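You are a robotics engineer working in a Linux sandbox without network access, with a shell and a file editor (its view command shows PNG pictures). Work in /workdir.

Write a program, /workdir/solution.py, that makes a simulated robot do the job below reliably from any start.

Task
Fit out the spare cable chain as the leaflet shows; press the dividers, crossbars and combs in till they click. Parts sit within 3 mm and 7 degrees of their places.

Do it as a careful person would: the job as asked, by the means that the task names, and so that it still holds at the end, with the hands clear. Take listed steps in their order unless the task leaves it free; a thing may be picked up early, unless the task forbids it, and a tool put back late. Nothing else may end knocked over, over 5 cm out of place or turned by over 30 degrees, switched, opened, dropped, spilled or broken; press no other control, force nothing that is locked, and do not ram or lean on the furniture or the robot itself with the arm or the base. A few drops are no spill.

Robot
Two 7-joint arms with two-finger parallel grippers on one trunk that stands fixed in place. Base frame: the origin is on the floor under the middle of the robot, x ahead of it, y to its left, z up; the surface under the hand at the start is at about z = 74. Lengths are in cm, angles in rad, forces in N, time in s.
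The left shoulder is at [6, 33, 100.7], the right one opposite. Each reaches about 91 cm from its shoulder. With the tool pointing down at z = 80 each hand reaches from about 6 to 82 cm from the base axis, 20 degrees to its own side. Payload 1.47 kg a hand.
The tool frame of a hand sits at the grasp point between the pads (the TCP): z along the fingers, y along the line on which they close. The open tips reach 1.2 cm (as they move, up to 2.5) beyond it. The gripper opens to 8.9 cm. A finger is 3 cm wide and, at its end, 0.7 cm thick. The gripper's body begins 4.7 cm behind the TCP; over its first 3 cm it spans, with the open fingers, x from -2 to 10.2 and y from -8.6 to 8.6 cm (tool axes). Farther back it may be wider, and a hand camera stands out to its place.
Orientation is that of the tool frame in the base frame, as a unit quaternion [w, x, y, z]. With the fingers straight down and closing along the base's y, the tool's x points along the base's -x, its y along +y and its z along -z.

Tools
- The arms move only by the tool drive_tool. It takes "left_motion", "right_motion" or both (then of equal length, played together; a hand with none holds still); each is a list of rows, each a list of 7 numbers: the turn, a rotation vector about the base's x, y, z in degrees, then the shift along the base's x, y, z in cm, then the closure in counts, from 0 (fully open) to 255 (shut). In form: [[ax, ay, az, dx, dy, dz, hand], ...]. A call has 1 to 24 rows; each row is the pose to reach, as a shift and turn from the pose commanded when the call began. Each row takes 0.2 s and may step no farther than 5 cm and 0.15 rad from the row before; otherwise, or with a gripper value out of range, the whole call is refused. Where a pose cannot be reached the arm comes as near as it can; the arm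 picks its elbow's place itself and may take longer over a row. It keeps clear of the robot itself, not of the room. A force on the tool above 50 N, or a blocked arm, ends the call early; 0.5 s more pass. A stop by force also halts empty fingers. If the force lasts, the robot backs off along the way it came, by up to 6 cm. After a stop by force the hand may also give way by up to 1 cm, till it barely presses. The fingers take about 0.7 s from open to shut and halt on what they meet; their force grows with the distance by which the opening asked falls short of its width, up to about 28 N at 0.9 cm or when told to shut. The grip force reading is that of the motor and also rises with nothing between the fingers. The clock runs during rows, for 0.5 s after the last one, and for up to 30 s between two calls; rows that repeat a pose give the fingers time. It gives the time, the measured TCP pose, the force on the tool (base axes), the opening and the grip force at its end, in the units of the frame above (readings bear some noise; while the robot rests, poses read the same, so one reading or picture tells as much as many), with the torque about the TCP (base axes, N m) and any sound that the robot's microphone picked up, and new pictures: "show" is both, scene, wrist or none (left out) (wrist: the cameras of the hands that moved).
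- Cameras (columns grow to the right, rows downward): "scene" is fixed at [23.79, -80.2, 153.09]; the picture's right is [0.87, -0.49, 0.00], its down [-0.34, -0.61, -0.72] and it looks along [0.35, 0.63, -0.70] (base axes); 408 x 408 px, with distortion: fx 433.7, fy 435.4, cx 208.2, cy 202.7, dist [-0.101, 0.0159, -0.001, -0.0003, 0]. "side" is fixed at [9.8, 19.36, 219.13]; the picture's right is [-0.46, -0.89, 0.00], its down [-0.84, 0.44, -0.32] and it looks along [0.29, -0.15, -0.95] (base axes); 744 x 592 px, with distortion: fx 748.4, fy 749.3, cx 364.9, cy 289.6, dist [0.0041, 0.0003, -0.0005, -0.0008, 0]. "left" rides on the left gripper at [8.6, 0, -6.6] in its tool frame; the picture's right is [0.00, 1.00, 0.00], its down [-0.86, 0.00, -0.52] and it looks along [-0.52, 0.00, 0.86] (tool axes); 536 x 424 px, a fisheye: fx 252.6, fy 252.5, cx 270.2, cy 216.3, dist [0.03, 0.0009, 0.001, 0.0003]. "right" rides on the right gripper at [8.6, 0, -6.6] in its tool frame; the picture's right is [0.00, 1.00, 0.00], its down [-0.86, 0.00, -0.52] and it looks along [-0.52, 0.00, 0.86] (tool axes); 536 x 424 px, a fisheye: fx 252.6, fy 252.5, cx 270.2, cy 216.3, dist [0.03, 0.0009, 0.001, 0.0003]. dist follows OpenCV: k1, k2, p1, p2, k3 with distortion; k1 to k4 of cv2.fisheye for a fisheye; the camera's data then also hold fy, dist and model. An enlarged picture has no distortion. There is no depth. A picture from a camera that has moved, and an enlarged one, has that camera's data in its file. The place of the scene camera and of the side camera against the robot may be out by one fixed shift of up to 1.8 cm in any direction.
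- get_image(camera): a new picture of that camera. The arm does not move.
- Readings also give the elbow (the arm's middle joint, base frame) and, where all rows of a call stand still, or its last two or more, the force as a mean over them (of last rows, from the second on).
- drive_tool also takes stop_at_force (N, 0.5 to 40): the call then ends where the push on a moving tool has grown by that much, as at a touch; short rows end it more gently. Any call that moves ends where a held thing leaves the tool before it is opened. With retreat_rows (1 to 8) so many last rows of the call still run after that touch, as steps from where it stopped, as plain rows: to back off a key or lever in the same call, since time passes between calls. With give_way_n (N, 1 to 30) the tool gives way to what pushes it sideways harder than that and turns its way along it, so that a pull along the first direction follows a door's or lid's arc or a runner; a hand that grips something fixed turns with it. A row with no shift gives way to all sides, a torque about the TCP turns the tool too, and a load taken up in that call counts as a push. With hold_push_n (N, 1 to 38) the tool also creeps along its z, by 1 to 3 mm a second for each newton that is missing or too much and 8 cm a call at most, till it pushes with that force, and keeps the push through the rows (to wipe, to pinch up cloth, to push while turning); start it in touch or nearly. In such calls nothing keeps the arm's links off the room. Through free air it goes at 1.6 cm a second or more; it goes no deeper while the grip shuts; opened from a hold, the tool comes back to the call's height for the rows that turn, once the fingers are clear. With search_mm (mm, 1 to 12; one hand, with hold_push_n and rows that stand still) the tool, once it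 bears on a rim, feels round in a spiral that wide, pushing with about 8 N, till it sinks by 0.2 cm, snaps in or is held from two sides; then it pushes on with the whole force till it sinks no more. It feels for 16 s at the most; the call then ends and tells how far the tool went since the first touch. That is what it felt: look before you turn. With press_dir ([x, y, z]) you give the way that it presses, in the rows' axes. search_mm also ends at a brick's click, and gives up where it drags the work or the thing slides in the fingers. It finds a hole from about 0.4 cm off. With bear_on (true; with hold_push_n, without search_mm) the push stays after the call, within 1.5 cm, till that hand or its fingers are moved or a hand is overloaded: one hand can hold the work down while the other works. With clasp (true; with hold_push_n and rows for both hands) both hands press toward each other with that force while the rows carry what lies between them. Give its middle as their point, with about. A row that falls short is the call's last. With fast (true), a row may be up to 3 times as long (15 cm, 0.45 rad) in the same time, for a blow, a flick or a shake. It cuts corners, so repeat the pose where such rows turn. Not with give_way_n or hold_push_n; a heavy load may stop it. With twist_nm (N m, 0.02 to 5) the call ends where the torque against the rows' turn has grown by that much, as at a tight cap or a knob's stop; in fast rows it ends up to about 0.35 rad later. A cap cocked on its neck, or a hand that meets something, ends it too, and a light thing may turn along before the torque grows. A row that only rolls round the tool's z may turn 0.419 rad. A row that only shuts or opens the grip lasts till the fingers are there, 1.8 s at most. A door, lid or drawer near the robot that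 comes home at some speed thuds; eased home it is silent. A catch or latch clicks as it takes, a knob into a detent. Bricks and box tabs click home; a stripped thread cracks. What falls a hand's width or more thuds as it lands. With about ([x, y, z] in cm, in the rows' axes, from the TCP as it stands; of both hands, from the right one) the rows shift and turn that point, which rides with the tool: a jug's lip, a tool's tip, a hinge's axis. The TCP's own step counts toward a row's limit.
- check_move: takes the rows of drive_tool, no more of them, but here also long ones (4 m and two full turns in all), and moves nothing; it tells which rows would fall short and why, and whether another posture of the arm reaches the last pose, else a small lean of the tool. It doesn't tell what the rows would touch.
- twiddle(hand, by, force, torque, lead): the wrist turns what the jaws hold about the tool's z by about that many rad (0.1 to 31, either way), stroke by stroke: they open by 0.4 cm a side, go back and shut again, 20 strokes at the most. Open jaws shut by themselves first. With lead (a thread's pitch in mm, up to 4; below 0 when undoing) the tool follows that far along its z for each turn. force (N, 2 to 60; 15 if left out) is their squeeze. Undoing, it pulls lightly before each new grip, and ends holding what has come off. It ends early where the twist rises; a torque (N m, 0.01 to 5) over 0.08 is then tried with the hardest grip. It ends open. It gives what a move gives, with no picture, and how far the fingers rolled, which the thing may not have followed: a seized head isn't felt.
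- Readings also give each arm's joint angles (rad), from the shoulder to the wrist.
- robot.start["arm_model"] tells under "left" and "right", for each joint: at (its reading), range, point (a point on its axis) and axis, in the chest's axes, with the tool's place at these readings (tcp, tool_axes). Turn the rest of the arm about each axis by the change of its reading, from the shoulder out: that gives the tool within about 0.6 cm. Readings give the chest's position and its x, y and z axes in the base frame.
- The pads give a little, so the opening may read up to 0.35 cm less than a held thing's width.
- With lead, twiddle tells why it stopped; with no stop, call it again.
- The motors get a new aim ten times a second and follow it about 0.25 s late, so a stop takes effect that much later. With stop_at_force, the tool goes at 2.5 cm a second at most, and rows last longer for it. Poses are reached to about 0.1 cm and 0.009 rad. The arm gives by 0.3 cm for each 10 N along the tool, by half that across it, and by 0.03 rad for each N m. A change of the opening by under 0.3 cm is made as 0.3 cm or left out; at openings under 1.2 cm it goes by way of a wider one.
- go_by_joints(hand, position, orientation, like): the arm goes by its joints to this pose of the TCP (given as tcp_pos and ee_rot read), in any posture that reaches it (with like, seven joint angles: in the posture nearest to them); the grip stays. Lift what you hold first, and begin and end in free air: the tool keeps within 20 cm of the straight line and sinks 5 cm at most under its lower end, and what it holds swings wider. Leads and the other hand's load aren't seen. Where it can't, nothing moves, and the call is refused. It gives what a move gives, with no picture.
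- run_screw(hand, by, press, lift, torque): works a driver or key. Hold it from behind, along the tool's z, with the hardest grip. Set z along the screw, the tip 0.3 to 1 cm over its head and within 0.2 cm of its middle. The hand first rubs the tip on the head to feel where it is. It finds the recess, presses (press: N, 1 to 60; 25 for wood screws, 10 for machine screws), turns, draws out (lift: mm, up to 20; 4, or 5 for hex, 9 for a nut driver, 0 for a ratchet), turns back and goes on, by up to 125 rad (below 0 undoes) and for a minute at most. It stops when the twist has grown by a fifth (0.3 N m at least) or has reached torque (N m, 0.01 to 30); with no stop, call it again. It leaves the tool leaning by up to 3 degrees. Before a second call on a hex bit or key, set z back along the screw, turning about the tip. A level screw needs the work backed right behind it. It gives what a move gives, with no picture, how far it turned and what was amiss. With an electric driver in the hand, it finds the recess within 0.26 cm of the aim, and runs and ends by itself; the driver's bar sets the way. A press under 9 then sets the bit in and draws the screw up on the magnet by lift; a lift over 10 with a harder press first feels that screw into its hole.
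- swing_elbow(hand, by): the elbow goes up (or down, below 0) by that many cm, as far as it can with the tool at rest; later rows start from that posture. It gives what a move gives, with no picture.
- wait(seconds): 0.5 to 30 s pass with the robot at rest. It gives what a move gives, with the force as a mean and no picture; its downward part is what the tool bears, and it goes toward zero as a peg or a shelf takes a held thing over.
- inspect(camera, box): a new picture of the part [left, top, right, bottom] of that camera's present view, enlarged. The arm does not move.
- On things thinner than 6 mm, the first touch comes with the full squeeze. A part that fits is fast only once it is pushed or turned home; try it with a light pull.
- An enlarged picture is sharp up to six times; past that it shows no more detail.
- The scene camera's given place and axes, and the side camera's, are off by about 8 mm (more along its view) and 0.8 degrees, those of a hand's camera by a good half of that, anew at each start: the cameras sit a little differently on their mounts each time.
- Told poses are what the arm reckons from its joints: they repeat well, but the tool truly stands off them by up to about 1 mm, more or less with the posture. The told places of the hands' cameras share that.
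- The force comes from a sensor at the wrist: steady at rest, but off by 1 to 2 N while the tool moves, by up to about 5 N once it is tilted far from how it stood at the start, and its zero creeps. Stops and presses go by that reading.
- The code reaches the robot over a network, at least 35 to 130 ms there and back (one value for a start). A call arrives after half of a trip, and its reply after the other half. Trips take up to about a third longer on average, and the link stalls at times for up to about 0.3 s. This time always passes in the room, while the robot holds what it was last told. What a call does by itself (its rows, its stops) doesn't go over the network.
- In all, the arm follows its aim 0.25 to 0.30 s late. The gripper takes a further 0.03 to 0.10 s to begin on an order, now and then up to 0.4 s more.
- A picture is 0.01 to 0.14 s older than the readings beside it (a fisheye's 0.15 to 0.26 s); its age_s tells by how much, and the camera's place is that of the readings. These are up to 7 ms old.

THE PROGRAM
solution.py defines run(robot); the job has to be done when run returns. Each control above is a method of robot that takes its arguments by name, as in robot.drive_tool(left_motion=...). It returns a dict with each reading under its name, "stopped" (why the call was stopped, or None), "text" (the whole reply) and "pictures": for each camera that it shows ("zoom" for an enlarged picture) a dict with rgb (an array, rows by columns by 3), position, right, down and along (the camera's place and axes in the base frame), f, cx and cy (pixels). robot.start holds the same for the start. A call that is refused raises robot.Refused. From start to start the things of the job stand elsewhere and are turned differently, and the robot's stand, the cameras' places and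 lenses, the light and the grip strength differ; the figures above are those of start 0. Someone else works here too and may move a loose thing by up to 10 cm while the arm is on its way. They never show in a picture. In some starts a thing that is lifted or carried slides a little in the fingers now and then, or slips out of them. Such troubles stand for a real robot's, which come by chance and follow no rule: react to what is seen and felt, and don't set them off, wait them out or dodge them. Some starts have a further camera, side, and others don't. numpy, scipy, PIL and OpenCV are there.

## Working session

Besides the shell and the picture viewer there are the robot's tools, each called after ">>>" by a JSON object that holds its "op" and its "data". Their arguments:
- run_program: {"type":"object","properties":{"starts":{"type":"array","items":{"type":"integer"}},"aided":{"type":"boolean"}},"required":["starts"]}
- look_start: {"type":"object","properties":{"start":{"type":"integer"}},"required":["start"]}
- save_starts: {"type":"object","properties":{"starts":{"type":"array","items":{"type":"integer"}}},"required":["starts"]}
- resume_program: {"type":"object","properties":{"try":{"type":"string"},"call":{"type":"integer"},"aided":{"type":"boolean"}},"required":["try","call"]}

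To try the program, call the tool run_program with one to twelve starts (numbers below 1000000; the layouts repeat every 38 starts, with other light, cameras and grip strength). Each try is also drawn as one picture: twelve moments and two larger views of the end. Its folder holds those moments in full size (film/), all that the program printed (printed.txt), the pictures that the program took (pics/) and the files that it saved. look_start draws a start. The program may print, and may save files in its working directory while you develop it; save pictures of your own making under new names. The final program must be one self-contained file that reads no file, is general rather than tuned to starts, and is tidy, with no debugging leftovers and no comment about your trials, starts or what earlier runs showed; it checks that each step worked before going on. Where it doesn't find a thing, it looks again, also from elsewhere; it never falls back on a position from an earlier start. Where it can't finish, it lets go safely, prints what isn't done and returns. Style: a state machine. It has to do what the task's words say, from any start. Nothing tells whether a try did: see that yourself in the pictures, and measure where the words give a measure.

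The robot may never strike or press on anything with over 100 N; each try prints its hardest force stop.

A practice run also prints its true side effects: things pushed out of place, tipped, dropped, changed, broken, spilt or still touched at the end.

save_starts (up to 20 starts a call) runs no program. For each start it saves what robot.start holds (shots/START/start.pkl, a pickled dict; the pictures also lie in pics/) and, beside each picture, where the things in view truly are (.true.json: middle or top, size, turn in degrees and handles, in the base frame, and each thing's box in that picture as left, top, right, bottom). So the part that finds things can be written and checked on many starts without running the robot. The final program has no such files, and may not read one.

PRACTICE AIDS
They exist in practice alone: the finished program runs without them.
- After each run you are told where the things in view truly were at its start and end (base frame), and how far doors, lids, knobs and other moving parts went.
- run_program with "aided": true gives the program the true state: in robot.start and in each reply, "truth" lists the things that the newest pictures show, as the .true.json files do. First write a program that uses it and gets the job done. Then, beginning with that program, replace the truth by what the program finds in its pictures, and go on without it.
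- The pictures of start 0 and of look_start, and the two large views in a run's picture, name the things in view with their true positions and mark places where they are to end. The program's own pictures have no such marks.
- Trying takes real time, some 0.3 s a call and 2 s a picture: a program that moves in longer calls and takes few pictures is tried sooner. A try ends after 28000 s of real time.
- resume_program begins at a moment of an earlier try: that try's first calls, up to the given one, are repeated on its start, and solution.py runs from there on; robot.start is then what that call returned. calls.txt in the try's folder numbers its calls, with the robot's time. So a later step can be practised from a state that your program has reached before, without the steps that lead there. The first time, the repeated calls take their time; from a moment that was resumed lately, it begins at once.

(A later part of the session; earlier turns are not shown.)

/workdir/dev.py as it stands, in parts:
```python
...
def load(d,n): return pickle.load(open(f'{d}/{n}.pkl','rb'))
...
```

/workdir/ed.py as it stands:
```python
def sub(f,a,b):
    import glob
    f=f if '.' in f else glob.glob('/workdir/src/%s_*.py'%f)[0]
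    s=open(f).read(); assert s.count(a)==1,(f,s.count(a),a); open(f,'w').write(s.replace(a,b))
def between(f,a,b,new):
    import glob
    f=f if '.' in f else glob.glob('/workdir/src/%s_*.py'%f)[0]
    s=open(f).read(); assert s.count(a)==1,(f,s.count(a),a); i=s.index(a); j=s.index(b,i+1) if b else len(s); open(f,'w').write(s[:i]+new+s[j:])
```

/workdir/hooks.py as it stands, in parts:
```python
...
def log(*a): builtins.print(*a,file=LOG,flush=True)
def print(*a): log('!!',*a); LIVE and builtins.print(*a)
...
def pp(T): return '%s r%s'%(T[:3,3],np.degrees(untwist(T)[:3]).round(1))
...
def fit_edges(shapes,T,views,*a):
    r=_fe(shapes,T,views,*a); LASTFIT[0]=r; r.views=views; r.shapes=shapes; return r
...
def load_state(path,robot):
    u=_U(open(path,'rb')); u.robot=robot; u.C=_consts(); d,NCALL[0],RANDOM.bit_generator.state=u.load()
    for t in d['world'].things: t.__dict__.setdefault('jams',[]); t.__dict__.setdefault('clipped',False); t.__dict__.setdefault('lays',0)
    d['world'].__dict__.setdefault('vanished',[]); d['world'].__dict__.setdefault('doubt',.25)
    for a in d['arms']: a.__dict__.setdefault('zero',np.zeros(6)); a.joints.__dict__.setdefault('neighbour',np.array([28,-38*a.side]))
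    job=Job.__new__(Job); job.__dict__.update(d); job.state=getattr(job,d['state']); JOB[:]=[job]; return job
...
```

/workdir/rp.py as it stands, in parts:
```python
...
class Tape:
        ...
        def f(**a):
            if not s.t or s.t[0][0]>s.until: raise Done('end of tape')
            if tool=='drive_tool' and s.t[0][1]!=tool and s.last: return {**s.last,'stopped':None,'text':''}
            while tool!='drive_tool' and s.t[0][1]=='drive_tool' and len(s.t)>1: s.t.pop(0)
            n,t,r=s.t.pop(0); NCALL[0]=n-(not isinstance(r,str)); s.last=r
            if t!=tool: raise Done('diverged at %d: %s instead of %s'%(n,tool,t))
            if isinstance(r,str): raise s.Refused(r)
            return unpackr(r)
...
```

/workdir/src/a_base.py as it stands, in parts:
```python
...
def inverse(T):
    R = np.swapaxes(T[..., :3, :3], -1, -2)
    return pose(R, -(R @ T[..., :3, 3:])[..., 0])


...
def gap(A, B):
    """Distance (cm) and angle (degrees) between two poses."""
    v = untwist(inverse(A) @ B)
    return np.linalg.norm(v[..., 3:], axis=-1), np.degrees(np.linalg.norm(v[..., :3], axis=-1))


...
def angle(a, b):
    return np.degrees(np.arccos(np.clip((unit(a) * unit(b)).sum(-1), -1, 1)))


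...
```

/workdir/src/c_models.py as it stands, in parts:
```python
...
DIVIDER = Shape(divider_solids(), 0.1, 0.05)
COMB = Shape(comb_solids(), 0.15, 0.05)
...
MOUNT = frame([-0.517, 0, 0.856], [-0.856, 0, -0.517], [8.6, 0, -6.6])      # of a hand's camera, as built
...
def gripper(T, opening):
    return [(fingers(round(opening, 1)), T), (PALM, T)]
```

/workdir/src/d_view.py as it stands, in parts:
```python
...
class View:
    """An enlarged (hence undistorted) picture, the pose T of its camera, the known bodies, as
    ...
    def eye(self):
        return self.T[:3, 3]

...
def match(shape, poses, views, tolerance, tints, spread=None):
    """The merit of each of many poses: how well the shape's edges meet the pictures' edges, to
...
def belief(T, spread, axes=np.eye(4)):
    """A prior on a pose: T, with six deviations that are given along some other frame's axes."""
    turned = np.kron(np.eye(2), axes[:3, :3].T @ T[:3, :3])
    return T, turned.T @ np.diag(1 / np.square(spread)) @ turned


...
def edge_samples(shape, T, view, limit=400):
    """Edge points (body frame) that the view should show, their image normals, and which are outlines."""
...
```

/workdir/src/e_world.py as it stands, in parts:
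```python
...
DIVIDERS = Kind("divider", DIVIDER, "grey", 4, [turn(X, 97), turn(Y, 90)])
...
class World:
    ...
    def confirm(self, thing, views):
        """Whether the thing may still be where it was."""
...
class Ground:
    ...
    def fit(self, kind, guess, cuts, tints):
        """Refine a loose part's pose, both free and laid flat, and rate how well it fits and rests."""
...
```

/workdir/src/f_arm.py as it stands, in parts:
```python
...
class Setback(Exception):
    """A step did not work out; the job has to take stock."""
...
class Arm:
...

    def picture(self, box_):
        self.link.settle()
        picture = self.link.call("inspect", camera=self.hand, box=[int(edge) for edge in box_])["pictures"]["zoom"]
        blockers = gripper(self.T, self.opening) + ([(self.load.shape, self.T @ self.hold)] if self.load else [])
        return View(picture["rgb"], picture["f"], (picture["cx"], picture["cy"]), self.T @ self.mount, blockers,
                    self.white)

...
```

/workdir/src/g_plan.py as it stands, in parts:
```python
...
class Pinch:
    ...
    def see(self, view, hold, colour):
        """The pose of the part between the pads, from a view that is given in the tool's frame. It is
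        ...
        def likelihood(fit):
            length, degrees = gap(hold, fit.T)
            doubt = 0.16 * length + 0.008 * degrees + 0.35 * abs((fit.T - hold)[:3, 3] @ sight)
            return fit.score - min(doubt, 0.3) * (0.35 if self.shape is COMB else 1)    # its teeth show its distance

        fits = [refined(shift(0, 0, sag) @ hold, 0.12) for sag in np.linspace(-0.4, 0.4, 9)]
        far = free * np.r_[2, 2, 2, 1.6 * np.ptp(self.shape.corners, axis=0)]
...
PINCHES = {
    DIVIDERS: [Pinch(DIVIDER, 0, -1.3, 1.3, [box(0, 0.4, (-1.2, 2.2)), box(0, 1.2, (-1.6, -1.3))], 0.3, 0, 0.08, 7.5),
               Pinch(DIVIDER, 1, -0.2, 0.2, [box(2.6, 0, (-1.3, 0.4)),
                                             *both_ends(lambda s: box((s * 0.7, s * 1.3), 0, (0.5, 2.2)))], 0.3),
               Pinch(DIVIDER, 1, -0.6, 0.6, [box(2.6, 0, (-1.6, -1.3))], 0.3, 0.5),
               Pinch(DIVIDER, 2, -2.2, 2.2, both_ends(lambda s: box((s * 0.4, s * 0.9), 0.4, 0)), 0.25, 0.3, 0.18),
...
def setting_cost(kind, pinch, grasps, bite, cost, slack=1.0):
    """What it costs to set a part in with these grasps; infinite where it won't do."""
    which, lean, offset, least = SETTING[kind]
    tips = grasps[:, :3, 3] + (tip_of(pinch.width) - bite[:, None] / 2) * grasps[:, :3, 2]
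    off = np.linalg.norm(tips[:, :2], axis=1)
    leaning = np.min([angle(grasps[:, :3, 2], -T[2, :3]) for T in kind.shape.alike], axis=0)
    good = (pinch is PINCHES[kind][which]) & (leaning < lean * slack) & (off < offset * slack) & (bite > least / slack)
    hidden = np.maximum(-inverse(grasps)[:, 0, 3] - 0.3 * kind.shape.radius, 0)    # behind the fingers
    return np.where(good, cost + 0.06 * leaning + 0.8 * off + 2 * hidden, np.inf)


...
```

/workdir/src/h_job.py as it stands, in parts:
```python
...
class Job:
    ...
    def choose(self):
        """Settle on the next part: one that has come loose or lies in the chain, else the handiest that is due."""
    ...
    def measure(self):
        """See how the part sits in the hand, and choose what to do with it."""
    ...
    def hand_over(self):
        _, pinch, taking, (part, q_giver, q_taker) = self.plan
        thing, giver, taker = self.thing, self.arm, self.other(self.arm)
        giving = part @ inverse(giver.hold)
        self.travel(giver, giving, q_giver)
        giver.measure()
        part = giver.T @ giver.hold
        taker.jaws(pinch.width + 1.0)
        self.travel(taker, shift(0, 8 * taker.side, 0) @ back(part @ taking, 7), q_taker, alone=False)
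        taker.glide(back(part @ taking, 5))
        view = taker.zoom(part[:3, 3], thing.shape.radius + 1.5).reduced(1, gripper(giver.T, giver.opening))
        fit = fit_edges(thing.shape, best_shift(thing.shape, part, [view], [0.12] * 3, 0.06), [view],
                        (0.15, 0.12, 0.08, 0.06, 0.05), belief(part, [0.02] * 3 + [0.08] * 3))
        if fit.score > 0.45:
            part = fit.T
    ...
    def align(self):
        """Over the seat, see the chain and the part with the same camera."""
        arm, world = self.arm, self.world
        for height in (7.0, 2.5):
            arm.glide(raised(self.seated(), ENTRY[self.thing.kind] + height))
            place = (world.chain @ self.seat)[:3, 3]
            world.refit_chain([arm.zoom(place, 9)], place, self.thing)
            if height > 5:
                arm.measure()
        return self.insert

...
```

View /workdir/v/a.png

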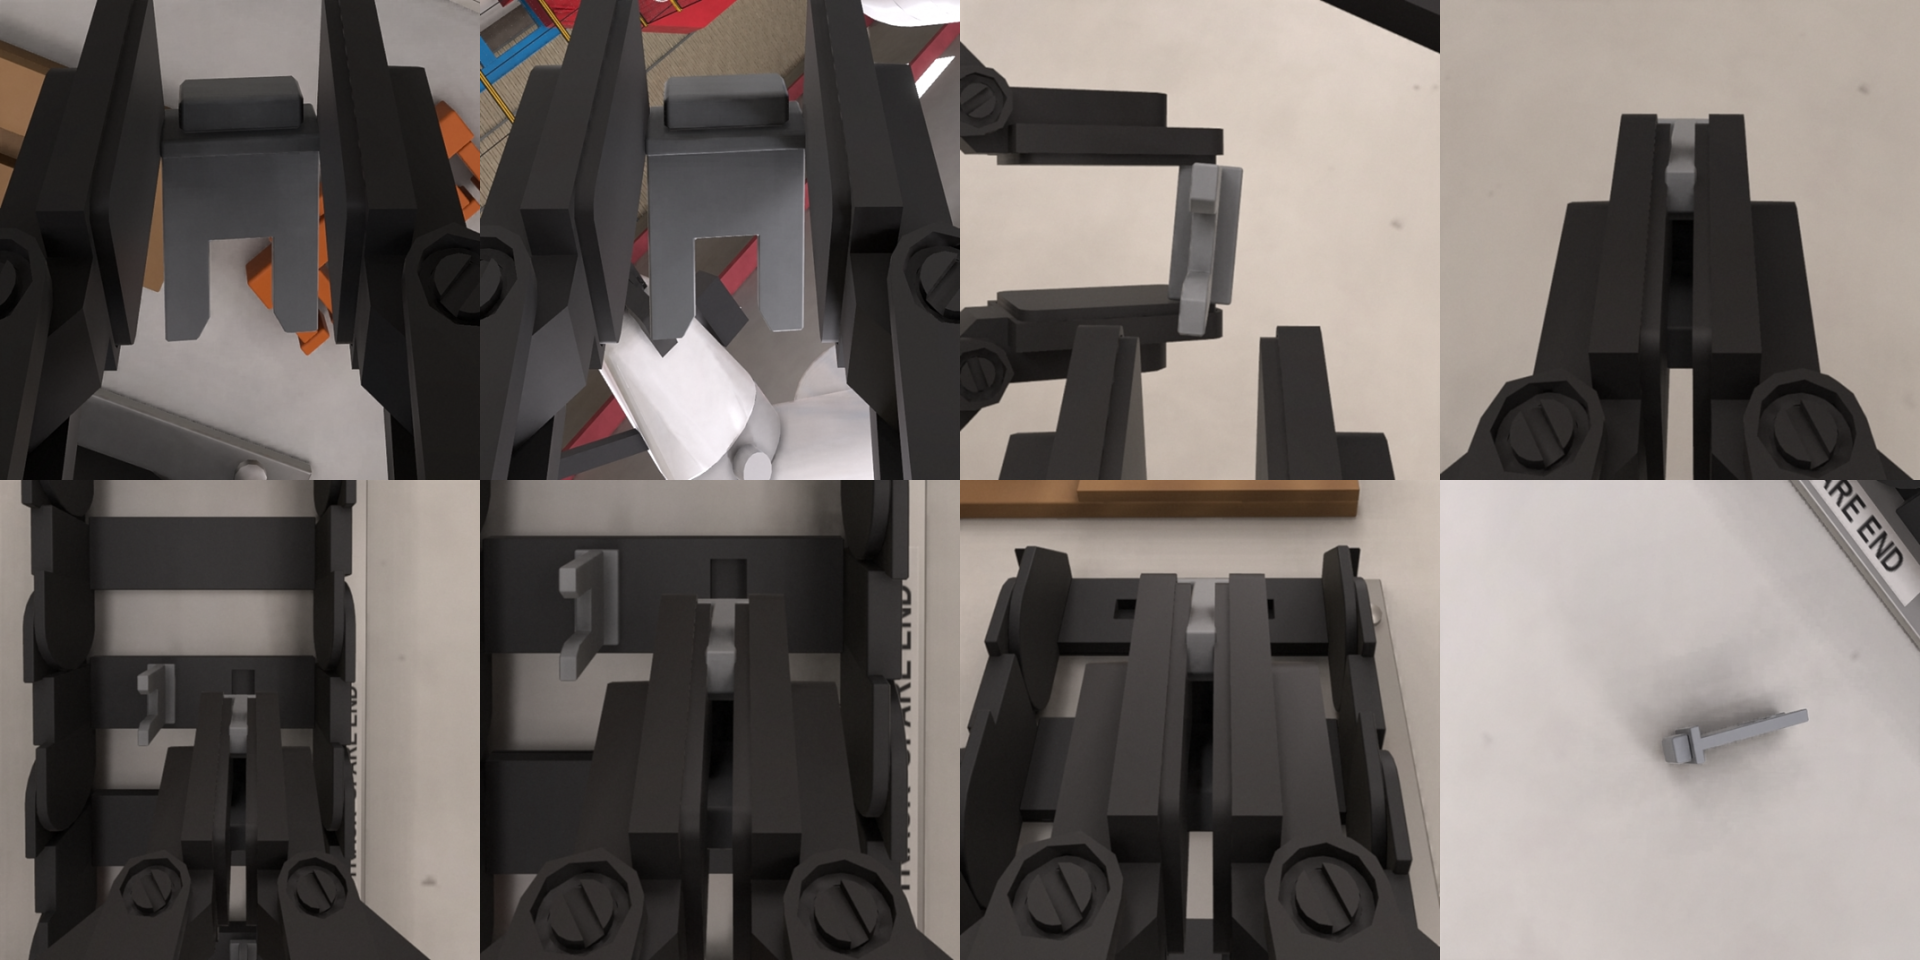

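```bash
cd /workdir && cat rp.py && cat > t48.py <<'E'
exec(open('rp.py').read())
import json
job=load_state(sorted(glob.glob('runs/051_start1011/st/*choose.pkl'))[0],None); arm=job.arms[0]
pinch=PINCHES[DIVIDERS][1]
def vw(n):
    d='runs/050_start1011/pics/%d_zoom.'%n; j=json.load(open(d+'json')); rgb=cv2.imread(d+'png')[...,::-1].copy()
    return View(rgb,j['f'],(j['cx'],j['cy']),arm.mount,gripper(np.eye(4),pinch.width-.1),arm.white)
grasps,bite,_,cost=pinch.grasps; c=setting_cost(DIVIDERS,pinch,grasps,bite,cost); G=grasps[np.isfinite(c)]
v=vw(458); res=[]
for g in G:
    h=inverse(g); f=fit_edges(DIVIDER,h,[v],np.geomspace(.15,.03,5),belief(h,[.004,.01,.004,.01,.01,.01]),.008); res.append((f.score,f.count,h))
res.sort(key=lambda r:-r[0])
for r in res[:4]: builtins.print(r[:2],pp(r[2]))
H=res[0][2]
for n in (458,464,471):
  for k in range(6): pinch.see(vw(n),H,DIVIDERS.colour)
E
python t48.py 2>&1 | tail -30
```

```text
# replay helper: exec(open('rp.py').read()); job=replay(run,call,until)
OFFLINE=True
exec(open('/workdir/dv.py').read()); exec(compile(open('/workdir/hooks.py').read(),'hooks.py','exec')); hook_states()
class Done(BaseException): pass
def rundir(r): return sorted(glob.glob('/workdir/runs/%03d_start%s'%(int(str(r).split('_')[0]),str(r).split('_')[1]+'' if '_' in str(r) else '*')))[0]
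def tape(r):
    out=[]
    with open(rundir(r)+'/tape.pkl','rb') as f:
        try:
            while True: out.append(pickle.load(f))
        except EOFError: pass
    return out
def unpackr(r): return {**r,'pictures':{k:{**p,'rgb':cv2.imdecode(p['rgb'],1)} for k,p in r['pictures'].items()}}
class Tape:
    class Refused(Exception): pass
    def __init__(s,r,n,until): s.t=[e for e in tape(r) if e[0]>n or (e[0]==n and isinstance(e[2],str))]; s.until=until; s.last=None
    def __getattr__(s,tool):
        def f(**a):
            if not s.t or s.t[0][0]>s.until: raise Done('end of tape')
            if tool=='drive_tool' and s.t[0][1]!=tool and s.last: return {**s.last,'stopped':None,'text':''}
            while tool!='drive_tool' and s.t[0][1]=='drive_tool' and len(s.t)>1: s.t.pop(0)
            n,t,r=s.t.pop(0); NCALL[0]=n-(not isinstance(r,str)); s.last=r
            if t!=tool: raise Done('diverged at %d: %s instead of %s'%(n,tool,t))
            if isinstance(r,str): raise s.Refused(r)
            return unpackr(r)
        return f
def state(r,n,name='',until=9999):
    f=[f for f in sorted(glob.glob(rundir(r)+'/st/*%s.pkl'%name),key=os.path.getmtime) if int(os.path.basename(f)[:4])<=n]
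    n0=int(os.path.basename(f[-1])[:4]); f=[g for g in f if int(os.path.basename(g)[:4])==n0][0]
    return load_state(f,Tape(r,n0,until))
def replay(r,n,until,name=''):
    job=state(r,n,name,until)
    try: job.run()
    except Done as e: log(e)
    return job
def showfits(fits=None,size=420,cols=4,gamma=.6,out='v/a.png'):
    ims=[]
    for n,name,f in FITS if fits is None else fits:
        for k,v in enumerate(f.views):
            im=overlay(v,[(f.shapes[k] if isinstance(f.shapes,list) else f.shapes,f.T)],gamma,size/v.size.max()); cv2.putText(im,'%d %s %.2f'%(n,name,f.score),(2,14),0,.5,(255,0,255),1); ims.append(im[:size,:size])
    mont(ims,out,min(cols,len(ims)))
def topview(W,centre,r=14,extra=(),px=420):
    R=W.relief(); u,v=((np.array(centre[:2])-AREA[0])/R.CELL).astype(int); n=int(r/R.CELL)
    H=np.pad(R.heights,n,constant_values=73)[v:v+2*n,u:u+2*n]; im=cv2.applyColorMap(np.clip((H-73.5)*60,0,255).astype(np.uint8),cv2.COLORMAP_VIRIDIS); im=cv2.resize(im,(px,px),interpolation=cv2.INTER_NEAREST)
    for pts,col in extra:
        q=((pts[:,:2]-np.array(centre[:2])+r)*px/2/r).astype(np.int32); cv2.polylines(im,[cv2.convexHull(q)],True,col,1)
    return np.ascontiguousarray(im[::-1])
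def nudgeview(job,d,r=14):
    t=job.thing; tp=probes(0)[0][0]
    return topview(job.world,t.place,r,[(apply(d.first,tp),(0,0,255)),(apply(d.last,tp),(0,128,255))]+[(apply(d.end,s),(255,255,255)) for s in t.shape.solids])
(np.float64(0.4959236679485789), np.float64(15.8)) [-0.6  -0.    2.33] r[  0. 150.   0.]
(np.float64(0.49592366679283845), np.float64(15.800000000000002)) [-0.6  -0.    2.33] r[-173.9   -0.   -46.6]
(np.float64(0.31811064533753264), np.float64(34.599999999999994)) [-0.3  -0.    2.33] r[  0. 150.   0.]
(np.float64(0.31811058994014313), np.float64(34.6)) [-0.3  -0.    2.33] r[-173.9   -0.   -46.6]
Traceback (most recent call last):
  File "/workdir/t48.py", line 16, in <module>
    for k in range(6): pinch.see(vw(n),H,DIVIDERS.colour)
                       ~~~~~~~~~^^^^^^^^^^^^^^^^^^^^^^^^^
  File "hooks.py", line 40, in g
    r=f(*a,**k); m=after(r,*a,pre=pre) if two else after(r,*a)
                                                   ~~~~~^^^^^^
  File "hooks.py", line 48, in _see
    def _see(r,self,view,hold,c): keep('see',r); return '%.2f n%d %s hold %s'%(r.score,r.count,dd(hold,r.T),r.T[:3,3])+' '+(truth_of(JOB[0].thing.kind,(JOB[0].arm.T@r.T)[:3,3]) if JOB else '')
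                                                                                                                                     ^^^^^^^^^^^^^^^^^
AttributeError: 'NoneType' object has no attribute 'kind'
```

```bash
cd /workdir && sed -i 's/^H=res\[0\]\[2\]/H=res[0][2]; JOB.clear()/' t48.py && python t48.py 2>&1 | tail -18; sed -n '/^def fit_edges/,/^def /p' src/d_view.py; sed -n '/^def search/,/^def /p' src/d_view.py
```

```text
    see 0.47 n15 d[-0.  0.  0.] r[0.  0.4 0. ] hold [-0.6   0.    2.33]  (0.6s)
    see 0.47 n15 d[-0.  0.  0.] r[0.  0.4 0. ] hold [-0.6   0.    2.33]  (0.5s)
    see 0.47 n15 d[-0.  0.  0.] r[0.  0.4 0. ] hold [-0.6   0.    2.33]  (0.5s)
    see 0.47 n15 d[-0.  0.  0.] r[0.  0.4 0. ] hold [-0.6   0.    2.33]  (0.5s)
    see 0.47 n15 d[-0.  0.  0.] r[0.  0.4 0. ] hold [-0.6   0.    2.33]  (0.5s)
    see 0.47 n15 d[-0.  0.  0.] r[0.  0.4 0. ] hold [-0.6   0.    2.33]  (0.5s)
    see 0.79 n36 d[-0.11  0.02  0.32] r[  0.  -31.3  -0. ] hold [-0.71  0.02  2.65]  (0.4s)
    see 0.80 n39 d[-0.05  0.02  0.4 ] r[  0.  -27.9  -0. ] hold [-0.65  0.02  2.73]  (0.4s)
    see 0.79 n39 d[-0.06  0.02  0.39] r[  0.  -28.5  -0. ] hold [-0.66  0.02  2.71]  (0.5s)
    see 0.77 n38 d[0.02 0.03 0.09] r[  0.  -30.2  -0. ] hold [-0.58  0.03  2.41]  (0.5s)
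    see 0.80 n38 d[-0.09  0.02  0.44] r[  0.  -27.9  -0. ] hold [-0.69  0.02  2.77]  (0.5s)
    see 0.75 n41 d[0.13 0.03 0.12] r[  0.  -28.8   0. ] hold [-0.47  0.03  2.45]  (0.4s)
    see 0.59 n26 d[ 0.07  0.02 -0.  ] r[0.  1.8 0. ] hold [-0.53  0.02  2.32]  (0.5s)
    see 0.57 n24 d[0.06 0.02 0.01] r[0.  1.8 0. ] hold [-0.54  0.02  2.33]  (0.5s)
    see 0.54 n24 d[0.04 0.02 0.02] r[0.  1.9 0. ] hold [-0.56  0.02  2.35]  (0.5s)
    see 0.51 n17 d[-0.    0.02  0.01] r[0.  0.8 0. ] hold [-0.6   0.02  2.34]  (0.5s)
    see 0.51 n26 d[0.11 0.02 0.01] r[ 0.  -0.1  0. ] hold [-0.49  0.02  2.34]  (0.5s)
    see 0.59 n26 d[ 0.12  0.02 -0.06] r[0.  1.7 0. ] hold [-0.48  0.02  2.27]  (0.5s)
def fit_edges(shapes, T, views, reaches, prior, play=0.0):
    """Refine a pose on the views. shapes: the body, or one for each view; reaches: search widths
    (cm) of the rounds; prior: a belief; play: how far (cm) each view may sit off its place."""
    shapes = shapes if isinstance(shapes, list) else [shapes] * len(views)
    centre, firmness = prior
    n = 6 + 2 * len(views)
    slide = np.zeros((len(views), 2))
    for k, reach in enumerate(reaches):
        if k < 2:
            samples = [edge_samples(shape, T, view) for shape, view in zip(shapes, views)]
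        seen = []
        for view, (points, normals, outline), moved in zip(views, samples, slide):
            if len(points) < 8:
                seen.append(None)
                continue
            scale = view.scale(apply(T, points).mean(0))
            pixels = view.project(apply(T, points)) + moved
            width = max(2.0, reach * scale)
            offset, strength = find_edges(view, pixels, normals, width)
            seen.append((pixels + normals * offset[:, None], strength, scale, width))
        for _ in range(3):
            H, g = np.zeros((n, n)), np.zeros(n)
            good = total = 0
            for j, (view, (points, normals, outline), data) in enumerate(zip(views, samples, seen)):
                own = slice(6 + 2 * j, 8 + 2 * j)
                stiffness = 1 / (play * data[2] + 1e-3) ** 2 if data else 1.0
                H[own, own] += stiffness * np.eye(2)
                g[own] -= stiffness * slide[j]
                if not data:
                    continue
                target, strength, scale, width = data
                world, worth = apply(T, points), np.where(outline, 1, 0.4)
                miss = ((target - view.project(world) - slide[j]) * normals).sum(1)
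                J = np.zeros((len(miss), n))
                J[:, :6] = edge_jacobian(view.f, view.T[:3, :3].T @ T[:3, :3], points, view.local(world), normals)
                J[:, own] = normals
                sigma = 0.3 * width
                w = worth * (strength / (strength + 0.25) / (1 + (miss / sigma) ** 2) / (2 * sigma)) ** 2
                w *= min(1.0, 60 / worth.sum())
                H += J.T @ (J * w[:, None])
                g += J.T @ (w * miss)
                hit = np.exp(-0.5 * (miss / max(0.8, 0.03 * scale)) ** 2) * np.minimum(strength / 0.15, 1)
                good, total = good + hit @ worth, total + worth.sum()
            H[:6, :6] += firmness
            g[:6] -= firmness @ untwist(inverse(centre) @ T)
            step = np.linalg.solve(H, g)
            T = T @ twist(step[:6])
            slide += step[6:].reshape(-1, 2)
    return Fit(T, good / max(total, 30), total)


def calibrate(views, openings):
def search(shape, guesses, views, spread, tints=None, keep=150, best=4, coarse=1.0):
    """The few unlike poses that match the views best, starting from many guesses; coarse scales
    the tolerances."""
    tints = tints or [None] * len(views)
    if len(guesses) > keep:
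        merit = np.concatenate([match(shape, guesses[k:k + 1000], views, 0.25 * coarse, tints)
                                for k in range(0, len(guesses), 1000)])
        guesses = guesses[np.argsort(-merit)[:keep]]
    for k, tolerance in enumerate((0.3, 0.3, 0.25, 0.2, 0.15, 0.15, 0.1, 0.1, 0.07, 0.07)):
        merit, guesses = match(shape, guesses, views, tolerance * coarse, tints, spread)
        if k in (4, 7):
            guesses = guesses[np.argsort(-merit)[:max(12, len(guesses) // 2)]]
    found = []
    for T in guesses[np.argsort(-match(shape, guesses, views, 0.06 * coarse, tints))]:
        if len(found) < best and all(apart(shape, T, other) > 0.2 * coarse for other in found):
            found.append(T)
    return found


def apart(shape, A, B):
```

```bash
cd /workdir && cat > t49.py <<'E'
import glob,re,numpy as np,collections
rows=[]
for d in sorted(glob.glob('runs/04[6-9]_*')+glob.glob('runs/039_*')+glob.glob('runs/051_*')):
    st=None
    for l in open(d+'/log.txt'):
        if l.startswith('=='): w=l.split(); st=w[1]; kind=w[2]; 
        if l.startswith('#'): 
            m=re.match(r'#(\d+)',l); n=int(m.group(1)) if m else n
        m=re.match(r'\s+see ([\d.]+) n(\d+) d\[(.*?)\] r\[(.*?)\]',l)
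        if m: rows.append((d[5:],n,st,kind,float(m.group(1)),int(m.group(2)),np.linalg.norm(np.array(m.group(3).split(),float)),np.linalg.norm(np.array(m.group(4).split(),float))))
for k in ('divider','shelf','crossbar','comb'):
    r=[x for x in rows if x[3]==k and x[2]=='align']
    print(k,len(r),'count pct',np.percentile([x[5] for x in r],[0,2,10,25,50,75]),'score',np.percentile([x[4] for x in r],[0,2,10,50]))
    for x in r:
        if x[6]>.35 or x[7]>7 or x[5]<45: print('   ',x[0],x[1],'%.2f n%d d%.2f r%.0f'%x[4:])
E
python t49.py
```

```text
divider 258 count pct [51.   58.14 68.   74.25 80.   85.75] score [0.58 0.64 0.68 0.75]
    046_start114 352 0.73 n149 d0.51 r1
    046_start115 330 0.71 n99 d0.22 r9
    046_start115 463 0.73 n142 d0.36 r5
    047_start125 255 0.76 n120 d0.50 r6
    049_start154 211 0.71 n70 d0.18 r11
shelf 122 count pct [160.   160.42 164.   166.   170.5  172.  ] score [0.73   0.7584 0.81   0.89  ]
    039_start110 526 0.87 n172 d0.39 r0
    046_start113 523 0.91 n172 d0.36 r2
    049_start154 564 0.89 n173 d0.44 r0
crossbar 328 count pct [117. 130. 141. 149. 150. 151.] score [0.66 0.7  0.76 0.85]
    046_start114 806 0.75 n155 d0.57 r1
    047_start124 447 0.78 n149 d1.38 r2
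comb 126 count pct [143.  172.  186.  195.  201.5 206. ] score [0.7   0.765 0.845 0.9  ]
    046_start117 797 0.87 n200 d0.39 r4
    047_start133 923 0.92 n191 d0.39 r1
    049_start150 828 0.92 n211 d0.58 r2
    049_start154 865 0.90 n205 d0.37 r1
```

```bash
cd /workdir && cat >> t48.py <<'E'
v=vw(458)
for kind in (DIVIDERS,):
    out={}
    for g,cc in zip(G,c[np.isfinite(c)]):
        h=inverse(g); p,nn,o=edge_samples(DIVIDER,h,v); n=np.where(o,1,.4).sum()
        a=angle(-h[:3,2],h[:3,3]-MOUNT[:3,3]); out[(round(a),round(h[0,3],1),round(h[2,3],1))]=(round(n),round(cc,1),round(angle(-h[:3,2],Z)))
    for k in sorted(out): builtins.print(k,out[k])
E
sed -i 's/for k in range(6): pinch.see/for k in range(0): pinch.see/' t48.py; python t48.py | tail -60
```

```text
(np.float64(0.4959236679485789), np.float64(15.8)) [-0.6  -0.    2.33] r[  0. 150.   0.]
(np.float64(0.49592366679283845), np.float64(15.800000000000002)) [-0.6  -0.    2.33] r[-173.9   -0.   -46.6]
(np.float64(0.31811064533753264), np.float64(34.599999999999994)) [-0.3  -0.    2.33] r[  0. 150.   0.]
(np.float64(0.31811058994014313), np.float64(34.6)) [-0.3  -0.    2.33] r[-173.9   -0.   -46.6]
(14, np.float64(-0.9), np.float64(3.1)) (27, np.float64(2.9), 30)
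(14, np.float64(-0.6), np.float64(3.1)) (34, np.float64(2.8), 30)
(14, np.float64(-0.3), np.float64(2.7)) (41, np.float64(3.0), 30)
(15, np.float64(-1.2), np.float64(3.1)) (14, np.float64(3.7), 30)
(15, np.float64(-0.6), np.float64(2.7)) (30, np.float64(2.7), 30)
(15, np.float64(-0.3), np.float64(2.3)) (35, np.float64(2.9), 30)
(16, np.float64(-1.2), np.float64(2.7)) (13, np.float64(3.8), 30)
(16, np.float64(-0.9), np.float64(2.7)) (14, np.float64(2.9), 30)
(16, np.float64(-0.6), np.float64(2.3)) (16, np.float64(2.6), 30)
(17, np.float64(-0.9), np.float64(2.3)) (13, np.float64(3.0), 30)
(18, np.float64(-1.2), np.float64(2.3)) (13, np.float64(3.8), 30)
(27, np.float64(0.0), np.float64(3.0)) (107, np.float64(2.1), 15)
(28, np.float64(-0.3), np.float64(3.0)) (77, np.float64(1.8), 15)
(28, np.float64(0.0), np.float64(2.6)) (96, np.float64(2.0), 15)
(29, np.float64(-0.6), np.float64(3.0)) (58, np.float64(1.9), 15)
(29, np.float64(-0.3), np.float64(2.6)) (65, np.float64(1.7), 15)
(29, np.float64(-0.0), np.float64(2.2)) (82, np.float64(1.9), 15)
(30, np.float64(-0.6), np.float64(2.6)) (45, np.float64(1.9), 15)
(30, np.float64(-0.3), np.float64(2.2)) (50, np.float64(1.7), 15)
(31, np.float64(-0.6), np.float64(2.2)) (32, np.float64(1.9), 15)
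(42, np.float64(0.3), np.float64(2.7)) (124, np.float64(1.0), 0)
(43, np.float64(0.0), np.float64(2.7)) (86, np.float64(0.8), 0)
(43, np.float64(0.3), np.float64(2.4)) (118, np.float64(1.0), 0)
(44, np.float64(-0.3), np.float64(2.7)) (76, np.float64(1.0), 0)
(44, np.float64(-0.0), np.float64(2.4)) (76, np.float64(0.8), 0)
(44, np.float64(0.3), np.float64(2.0)) (113, np.float64(1.0), 0)
(45, np.float64(-0.3), np.float64(2.4)) (64, np.float64(1.0), 0)
(45, np.float64(-0.0), np.float64(2.0)) (64, np.float64(0.8), 0)
(46, np.float64(-0.3), np.float64(2.0)) (53, np.float64(1.0), 0)
(55, np.float64(0.6), np.float64(3.0)) (117, np.float64(1.9), 15)
(56, np.float64(0.3), np.float64(3.0)) (103, np.float64(1.8), 15)
(56, np.float64(0.6), np.float64(2.6)) (118, np.float64(1.9), 15)
(57, np.float64(-0.0), np.float64(3.0)) (99, np.float64(2.1), 15)
(57, np.float64(0.3), np.float64(2.6)) (104, np.float64(1.7), 15)
(57, np.float64(0.6), np.float64(2.2)) (121, np.float64(1.9), 15)
(58, np.float64(-0.0), np.float64(2.6)) (89, np.float64(2.0), 15)
(58, np.float64(0.3), np.float64(2.2)) (98, np.float64(1.7), 15)
(59, np.float64(0.0), np.float64(2.2)) (76, np.float64(1.9), 15)
(67, np.float64(1.2), np.float64(3.1)) (107, np.float64(2.9), 30)
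(68, np.float64(1.2), np.float64(2.7)) (112, np.float64(2.9), 30)
(69, np.float64(0.9), np.float64(3.1)) (107, np.float64(2.6), 30)
(70, np.float64(0.6), np.float64(3.1)) (105, np.float64(2.8), 30)
(70, np.float64(0.9), np.float64(2.7)) (116, np.float64(2.7), 30)
(70, np.float64(1.2), np.float64(2.3)) (122, np.float64(3.0), 30)
(71, np.float64(0.6), np.float64(2.7)) (119, np.float64(2.7), 30)
(71, np.float64(0.9), np.float64(2.3)) (129, np.float64(2.8), 30)
(72, np.float64(0.3), np.float64(2.7)) (125, np.float64(3.0), 30)
(72, np.float64(0.6), np.float64(2.3)) (124, np.float64(2.6), 30)
(73, np.float64(0.3), np.float64(2.3)) (107, np.float64(2.9), 30)
```

```bash
cd /workdir && cat tsee3.py | head -40; ls see | wc -l; cat dv.py; sed -n '/^def apart/,/^def /p;/^def face_up/,/^def /p' src/d_view.py src/e_world.py
```

```text
import pickle,numpy as np,itertools
np.set_printoptions(precision=2,suppress=True,linewidth=200)
O=pickle.load(open('see.out','rb'))
def ev(P,show=0):
    E=[]
    for r,c,k,p,A in O:
        a=A[np.argmax(A[:,0]-P[0]*A[:,1]-np.minimum(P[1]*A[:,2]+P[2]*A[:,3]+P[3]*A[:,4],P[4]))]
        e=np.hypot(a[5],a[6]); E.append(e**2+(a[7]*.035)**2)
        if show and (e>.28 or a[7]>4): print(r,c,k,p,a)
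    return np.mean(E)**.5
res=sorted((ev(P),P) for P in itertools.product((0,.03,.06),(0,.05,.15),(0,.003,.008),(0,.15,.3,.5),(.15,.25,.4)))
for r in res[:8]+res[-1:]: print(r)
ev(res[0][1],1)
8
import glob,pickle,json,time,os,sys
os.environ['OMP_NUM_THREADS']=os.environ['OPENBLAS_NUM_THREADS']='1'
for _f in sorted(glob.glob(os.environ.get('SRC','/workdir/src')+'/*.py')): exec(compile(open(_f).read(),_f,'exec'))
np.set_printoptions(precision=3,suppress=True,linewidth=200)
from mont import mont
def getv(s):
    S=pickle.load(open(sorted(glob.glob(f'/workdir/runs/*_start{s}/survey.pkl'))[-1],'rb'))
    for v in S['views']: v['pic']['rgb']=cv2.imdecode(v['pic']['rgb'],1)
    return S
STARTS=[2,4,7,10,12,19,20,23,24,25,29,33]
def overlay(v,items,gamma=.7,scale=1):
    im=np.ascontiguousarray((255*(v.rgb/255)**gamma).astype(np.uint8)[...,::-1])
    if scale!=1: im=cv2.resize(im,None,fx=scale,fy=scale,interpolation=cv2.INTER_CUBIC)
    for sh,T in items:
        p,n,o=edge_samples(sh,T,v,3000)
        for u,oo in zip(v.project(apply(T,p)),o):
            u=np.round((u+.5)*scale-.5).astype(int); im[u[1],u[0]]=(0,255,0) if oo else (0,0,255)
            if scale>1.1: im[u[1]:u[1]+2,u[0]:u[0]+2]=(0,255,0) if oo else (0,0,255)
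    return im
def bind(solids,pts):
    C=np.vstack(solids); off=np.cumsum([0]+[len(s) for s in solids])
    I=np.array([(off[k]+i,off[k]+j) for k,s in enumerate(solids) for i,j in itertools.combinations(range(len(s)),2)])
    A=C[I[:,0]];B=C[I[:,1]];D=B-A;L=(D*D).sum(1)+1e-12
    t=((pts[:,None]-A)*D).sum(2)/L
    d=np.linalg.norm(pts[:,None]-A-np.clip(t,0,1)[...,None]*D,axis=2)+1e-5*np.sqrt(L)
    k=d.argmin(1); t=t[np.arange(len(k)),k]
    base=A[k]+t[:,None]*D[k]
    return I[k],t,pts-base
def mounts(S):
    M={}
    for h in HANDS:
        D=[d for d in S['views'] if d['kind']=='f' and d['hand']==h and d['w']>1]
        V=[View(d['pic']['rgb'],d['pic']['f'],(d['pic']['cx'],d['pic']['cy']),MOUNT) for d in D]
        M[h]=calibrate(V,[d['w'] for d in D])
    return M
def tiles(S,M,upper=True):
    V=[]
    for d in S['views']:
        if d['kind']=='t' and (not upper or d['box'][1]<100):
            p=d['pic']; v=View(p['rgb'],p['f'],(p['cx'],p['cy']),d['T']@M[d['hand']],gripper(d['T'],d['w'])); v.hand=d['hand']; V.append(v)
    for h in HANDS:
        w=table_colour([v.rgb for v in V if v.hand==h])
        for v in V:
            if v.hand==h: v.white=w
    return V
NAMES={'divider':'chain divider','shelf':'chain shelf','crossbar':'chain crossbar','comb':'tie comb','leaflet':'cable chain leaflet'}
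def compare(W,truth,verbose=False):
    out=[]; used=set()
    for t in W.things:
        c=[(np.linalg.norm((np.array(u['centre'])-t.place)[:3 if t.kind.rests else 2]),i) for i,u in enumerate(truth) if u['name']==NAMES.get(t.kind.name,t.kind.name)]
        d,i=min(c) if c else (99,None); u=truth[i] if c else {}
        if d<1.5: used.add(i)
        dt=np.abs(angle((t.T@t.shape.alike)[:,:3,2],Z)-u.get('tilt',0)).min()
        if verbose or d>(.35 if t.kind.rests else .7) or dt>7 or getattr(t,'score',1)<.6: out.append('%s %s d%.2f tilt %d/%d sc%.2f'%(t.kind.name,t.place.round(1),d,angle(t.T[:3,2],Z),u.get('tilt',0),getattr(t,'score',0)))
    out+=['MISS %s %s %d'%(u['name'],u['centre'],u['tilt']) for i,u in enumerate(truth) if i not in used and u['centre'][0]>XMIN]
    return out
XMIN=0
def showthings(W,V,things,n=2,size=220,scale=14):
    ims=[]
    for t in things:
        cuts=W.best_views(V,t.shape,t.T,scale,n,t)
        for c in cuts+cuts[:1]*(n-len(cuts)):
            k=size/c.size.max(); im=overlay(c,[(t.shape,t.T)],.9,k); cv2.putText(im,'%.2f'%getattr(t,'score',0),(2,14),0,.5,(255,0,255),1); ims.append(im[:size,:size])
    return ims
def unpack(d):
    T,w=d['tool'][:2]; v=View(cv2.imdecode(d['rgb'],1),d['f'],d['centre'],d['T'],gripper(T,w),d['white']); v.tool=d['tool']; return v
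def get2(s):
    S=pickle.load(open(sorted(glob.glob(f'/workdir/runs/*_start{s}/survey2.pkl'))[-1],'rb')); return [unpack(d) for d in S['views']],S['truth'],S['start']
class FakeLink:
    def __init__(s): s.readings=pickle.load(open('/workdir/shots/0/start.pkl','rb'))
def fakearms():
    L=FakeLink(); return [Arm(L,h) for h in HANDS]
def loadworld(s):
    ch,th=pickle.load(open(f'/workdir/worlds/{s}.pkl','rb')); W=World(); ch[2,3]=74; W.chain=W.anchor=ch; K={k.name:k for k in PARTS+FIXTURES}
    W.things=[Thing(K[n],T) for n,T in th]; return W
def apart(shape, A, B):
    """How far the corners of a part lie apart in two poses, or in poses that look alike."""
    return np.linalg.norm(apply(A, shape.corners) - apply(B @ shape.alike, shape.corners), axis=2).max(1).min()


def colour_merit(shape, T, view, tint):
def face_up(shape, T, views):
    """The pose T; for a crossbar turned over if the face that the views show is ridged where it
    should be plain, or plain where its lugs should be."""
    votes = []
    for view, end in itertools.product(views if shape is CROSSBAR else (), (-1, 1)):
        sight = unit(apply(inverse(T), view.eye) - [0, 4.65 * end, 0.35])
        spots = np.meshgrid(np.linspace(-0.5, 0.5, 7), end * np.arange(3.6, 5.5, 0.05), 0.7 * (sight[2] > 0))
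        spots = apply(T, np.stack(spots, -1)[:, :, 0])
        if abs(sight[2]) > 0.45 and view.shows(spots, 1.2).all():
            shade = np.log(sample(view.tone[..., 2], view.project(spots)).mean(1))
            ridged = np.abs(ndimage.gaussian_filter1d(shade, 1.5, order=2, mode="nearest")).max() > 0.008
            votes.append(ridged == (sight[2] > 0))
    return T @ shift(0, 0, 0.7) @ turn(Y, 180) if sum(votes) > len(votes) / 2 else T


def belief(T, spread, axes=np.eye(4)):
```

```bash
cd /workdir && cat >> t49.py <<'E'
print('hand over')
r=[x for x in rows if x[2]=='hand_over']; print(len(r))
for x in r:
    if x[6]>.5 or x[7]>9: print('   ',x[0],x[1],x[3],'%.2f n%d d%.2f r%.0f'%x[4:])
print('measure low count')
r=[x for x in rows if x[2]=='measure']; print(len(r))
for x in r:
    if x[5]<60 and (x[6]>.3 or x[7]>6) or x[7]>15: print('   ',x[0],x[1],x[3],'%.2f n%d d%.2f r%.0f'%x[4:])
E
python t49.py | sed -n '/hand over/,$p'
```

```text
hand over
509
    049_start150 744 comb 0.93 n222 d0.53 r8
measure low count
1473
```

```bash
cd /workdir && python - <<'E'
exec(open('ed.py').read())
sub('f','''    def picture(self, box_):
''','''    def confirm(self):
        """Measure again, and make sure that the plans made for the hold still stand."""
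        before = self.hold
        self.measure()
        length, degrees = gap(before, self.hold)
        if length > 1.0 or degrees > 15:
            raise Setback(f"the {self.load.kind.name} no longer sits in the hand as it did")

    def picture(self, box_):
''')
sub('h',"        giver.measure()\n","        giver.confirm()\n")
sub('h',"""            if height > 5:
                arm.measure()
""","""            if height > 5:
                arm.confirm()
""")
sub('g',"""            doubt = 0.16 * length + 0.008 * degrees + 0.35 * abs((fit.T - hold)[:3, 3] @ sight)
            return fit.score - min(doubt, 0.3) * (0.35 if self.shape is COMB else 1)    # its teeth show its distance
""","""            doubt = 0.16 * length + 0.008 * degrees + 0.35 * abs((fit.T - hold)[:3, 3] @ sight)
            weight = 0.35 if self.shape is COMB else 60 / np.clip(fit.count, 30, 60)    # teeth show their distance
            return fit.score - weight * min(doubt, 0.3)
""")
sub('g',"""    hidden = np.maximum(-inverse(grasps)""","""    good &= (kind is not DIVIDERS) | (angle((grasps @ MOUNT)[:, :3, 3], Z) > 24 / slack ** 0.5)     # not seen end on
    hidden = np.maximum(-inverse(grasps)""")
E
sed -i 's/for k in range(0): pinch.see/for k in range(4): pinch.see/' t48.py; python t48.py | head -24
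```

```text
(np.float64(0.27829395062449597), np.float64(82.00000000000003)) [ 0.   -0.    2.23] r[  0. 165.   0.]
(np.float64(0.2782939048729437), np.float64(82.00000000000001)) [-0.   -0.    2.23] r[-178.5   -0.   -23.5]
(np.float64(0.2598438898736263), np.float64(31.999999999999996)) [-0.6  -0.    2.23] r[-178.5   -0.   -23.5]
(np.float64(0.25947621614107075), np.float64(32.0)) [-0.6  -0.    2.23] r[  0. 165.   0.]
    see 0.26 n82 d[-0.  0.  0.] r[0. 0. 0.] hold [-0.    0.    2.23]  (0.6s)
    see 0.29 n71 d[-0.08 -0.   -0.07] r[-0.  -0.9 -0. ] hold [-0.08 -0.    2.16]  (0.6s)
    see 0.29 n73 d[-0.08 -0.   -0.03] r[ 0.  0. -0.] hold [-0.08 -0.    2.2 ]  (0.6s)
    see 0.26 n82 d[-0.  0.  0.] r[0. 0. 0.] hold [-0.    0.    2.23]  (0.6s)
    see 0.53 n92 d[-0.09  0.02  0.08] r[ 0.1 -0.4  0.1] hold [-0.09  0.02  2.31]  (0.5s)
    see 0.51 n109 d[ 0.05  0.03 -0.01] r[ 0.1 -3.1  0.1] hold [0.05 0.03 2.22]  (0.6s)
    see 0.52 n106 d[0.01 0.03 0.03] r[ 0.1 -2.8  0.1] hold [0.01 0.03 2.26]  (0.6s)
    see 0.51 n106 d[ 0.03  0.02 -0.03] r[ 0.1 -2.1  0.1] hold [0.03 0.02 2.2 ]  (0.6s)
    see 0.40 n82 d[0.   0.02 0.  ] r[0. 0. 0.] hold [0.   0.02 2.24]  (0.6s)
    see 0.40 n82 d[0.   0.02 0.  ] r[0. 0. 0.] hold [0.   0.02 2.24]  (0.6s)
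    see 0.40 n82 d[0.   0.02 0.  ] r[0. 0. 0.] hold [0.   0.02 2.24]  (0.6s)
    see 0.40 n82 d[0.   0.02 0.  ] r[0. 0. 0.] hold [0.   0.02 2.24]  (0.6s)
(27, np.float64(0.0), np.float64(3.0)) (107, np.float64(2.1), 15)
(28, np.float64(-0.3), np.float64(3.0)) (77, np.float64(1.8), 15)
(28, np.float64(0.0), np.float64(2.6)) (96, np.float64(2.0), 15)
(29, np.float64(-0.6), np.float64(3.0)) (58, np.float64(1.9), 15)
(29, np.float64(-0.3), np.float64(2.6)) (65, np.float64(1.7), 15)
(29, np.float64(-0.0), np.float64(2.2)) (82, np.float64(1.9), 15)
(30, np.float64(-0.6), np.float64(2.6)) (45, np.float64(1.9), 15)
(30, np.float64(-0.3), np.float64(2.2)) (50, np.float64(1.7), 15)
```

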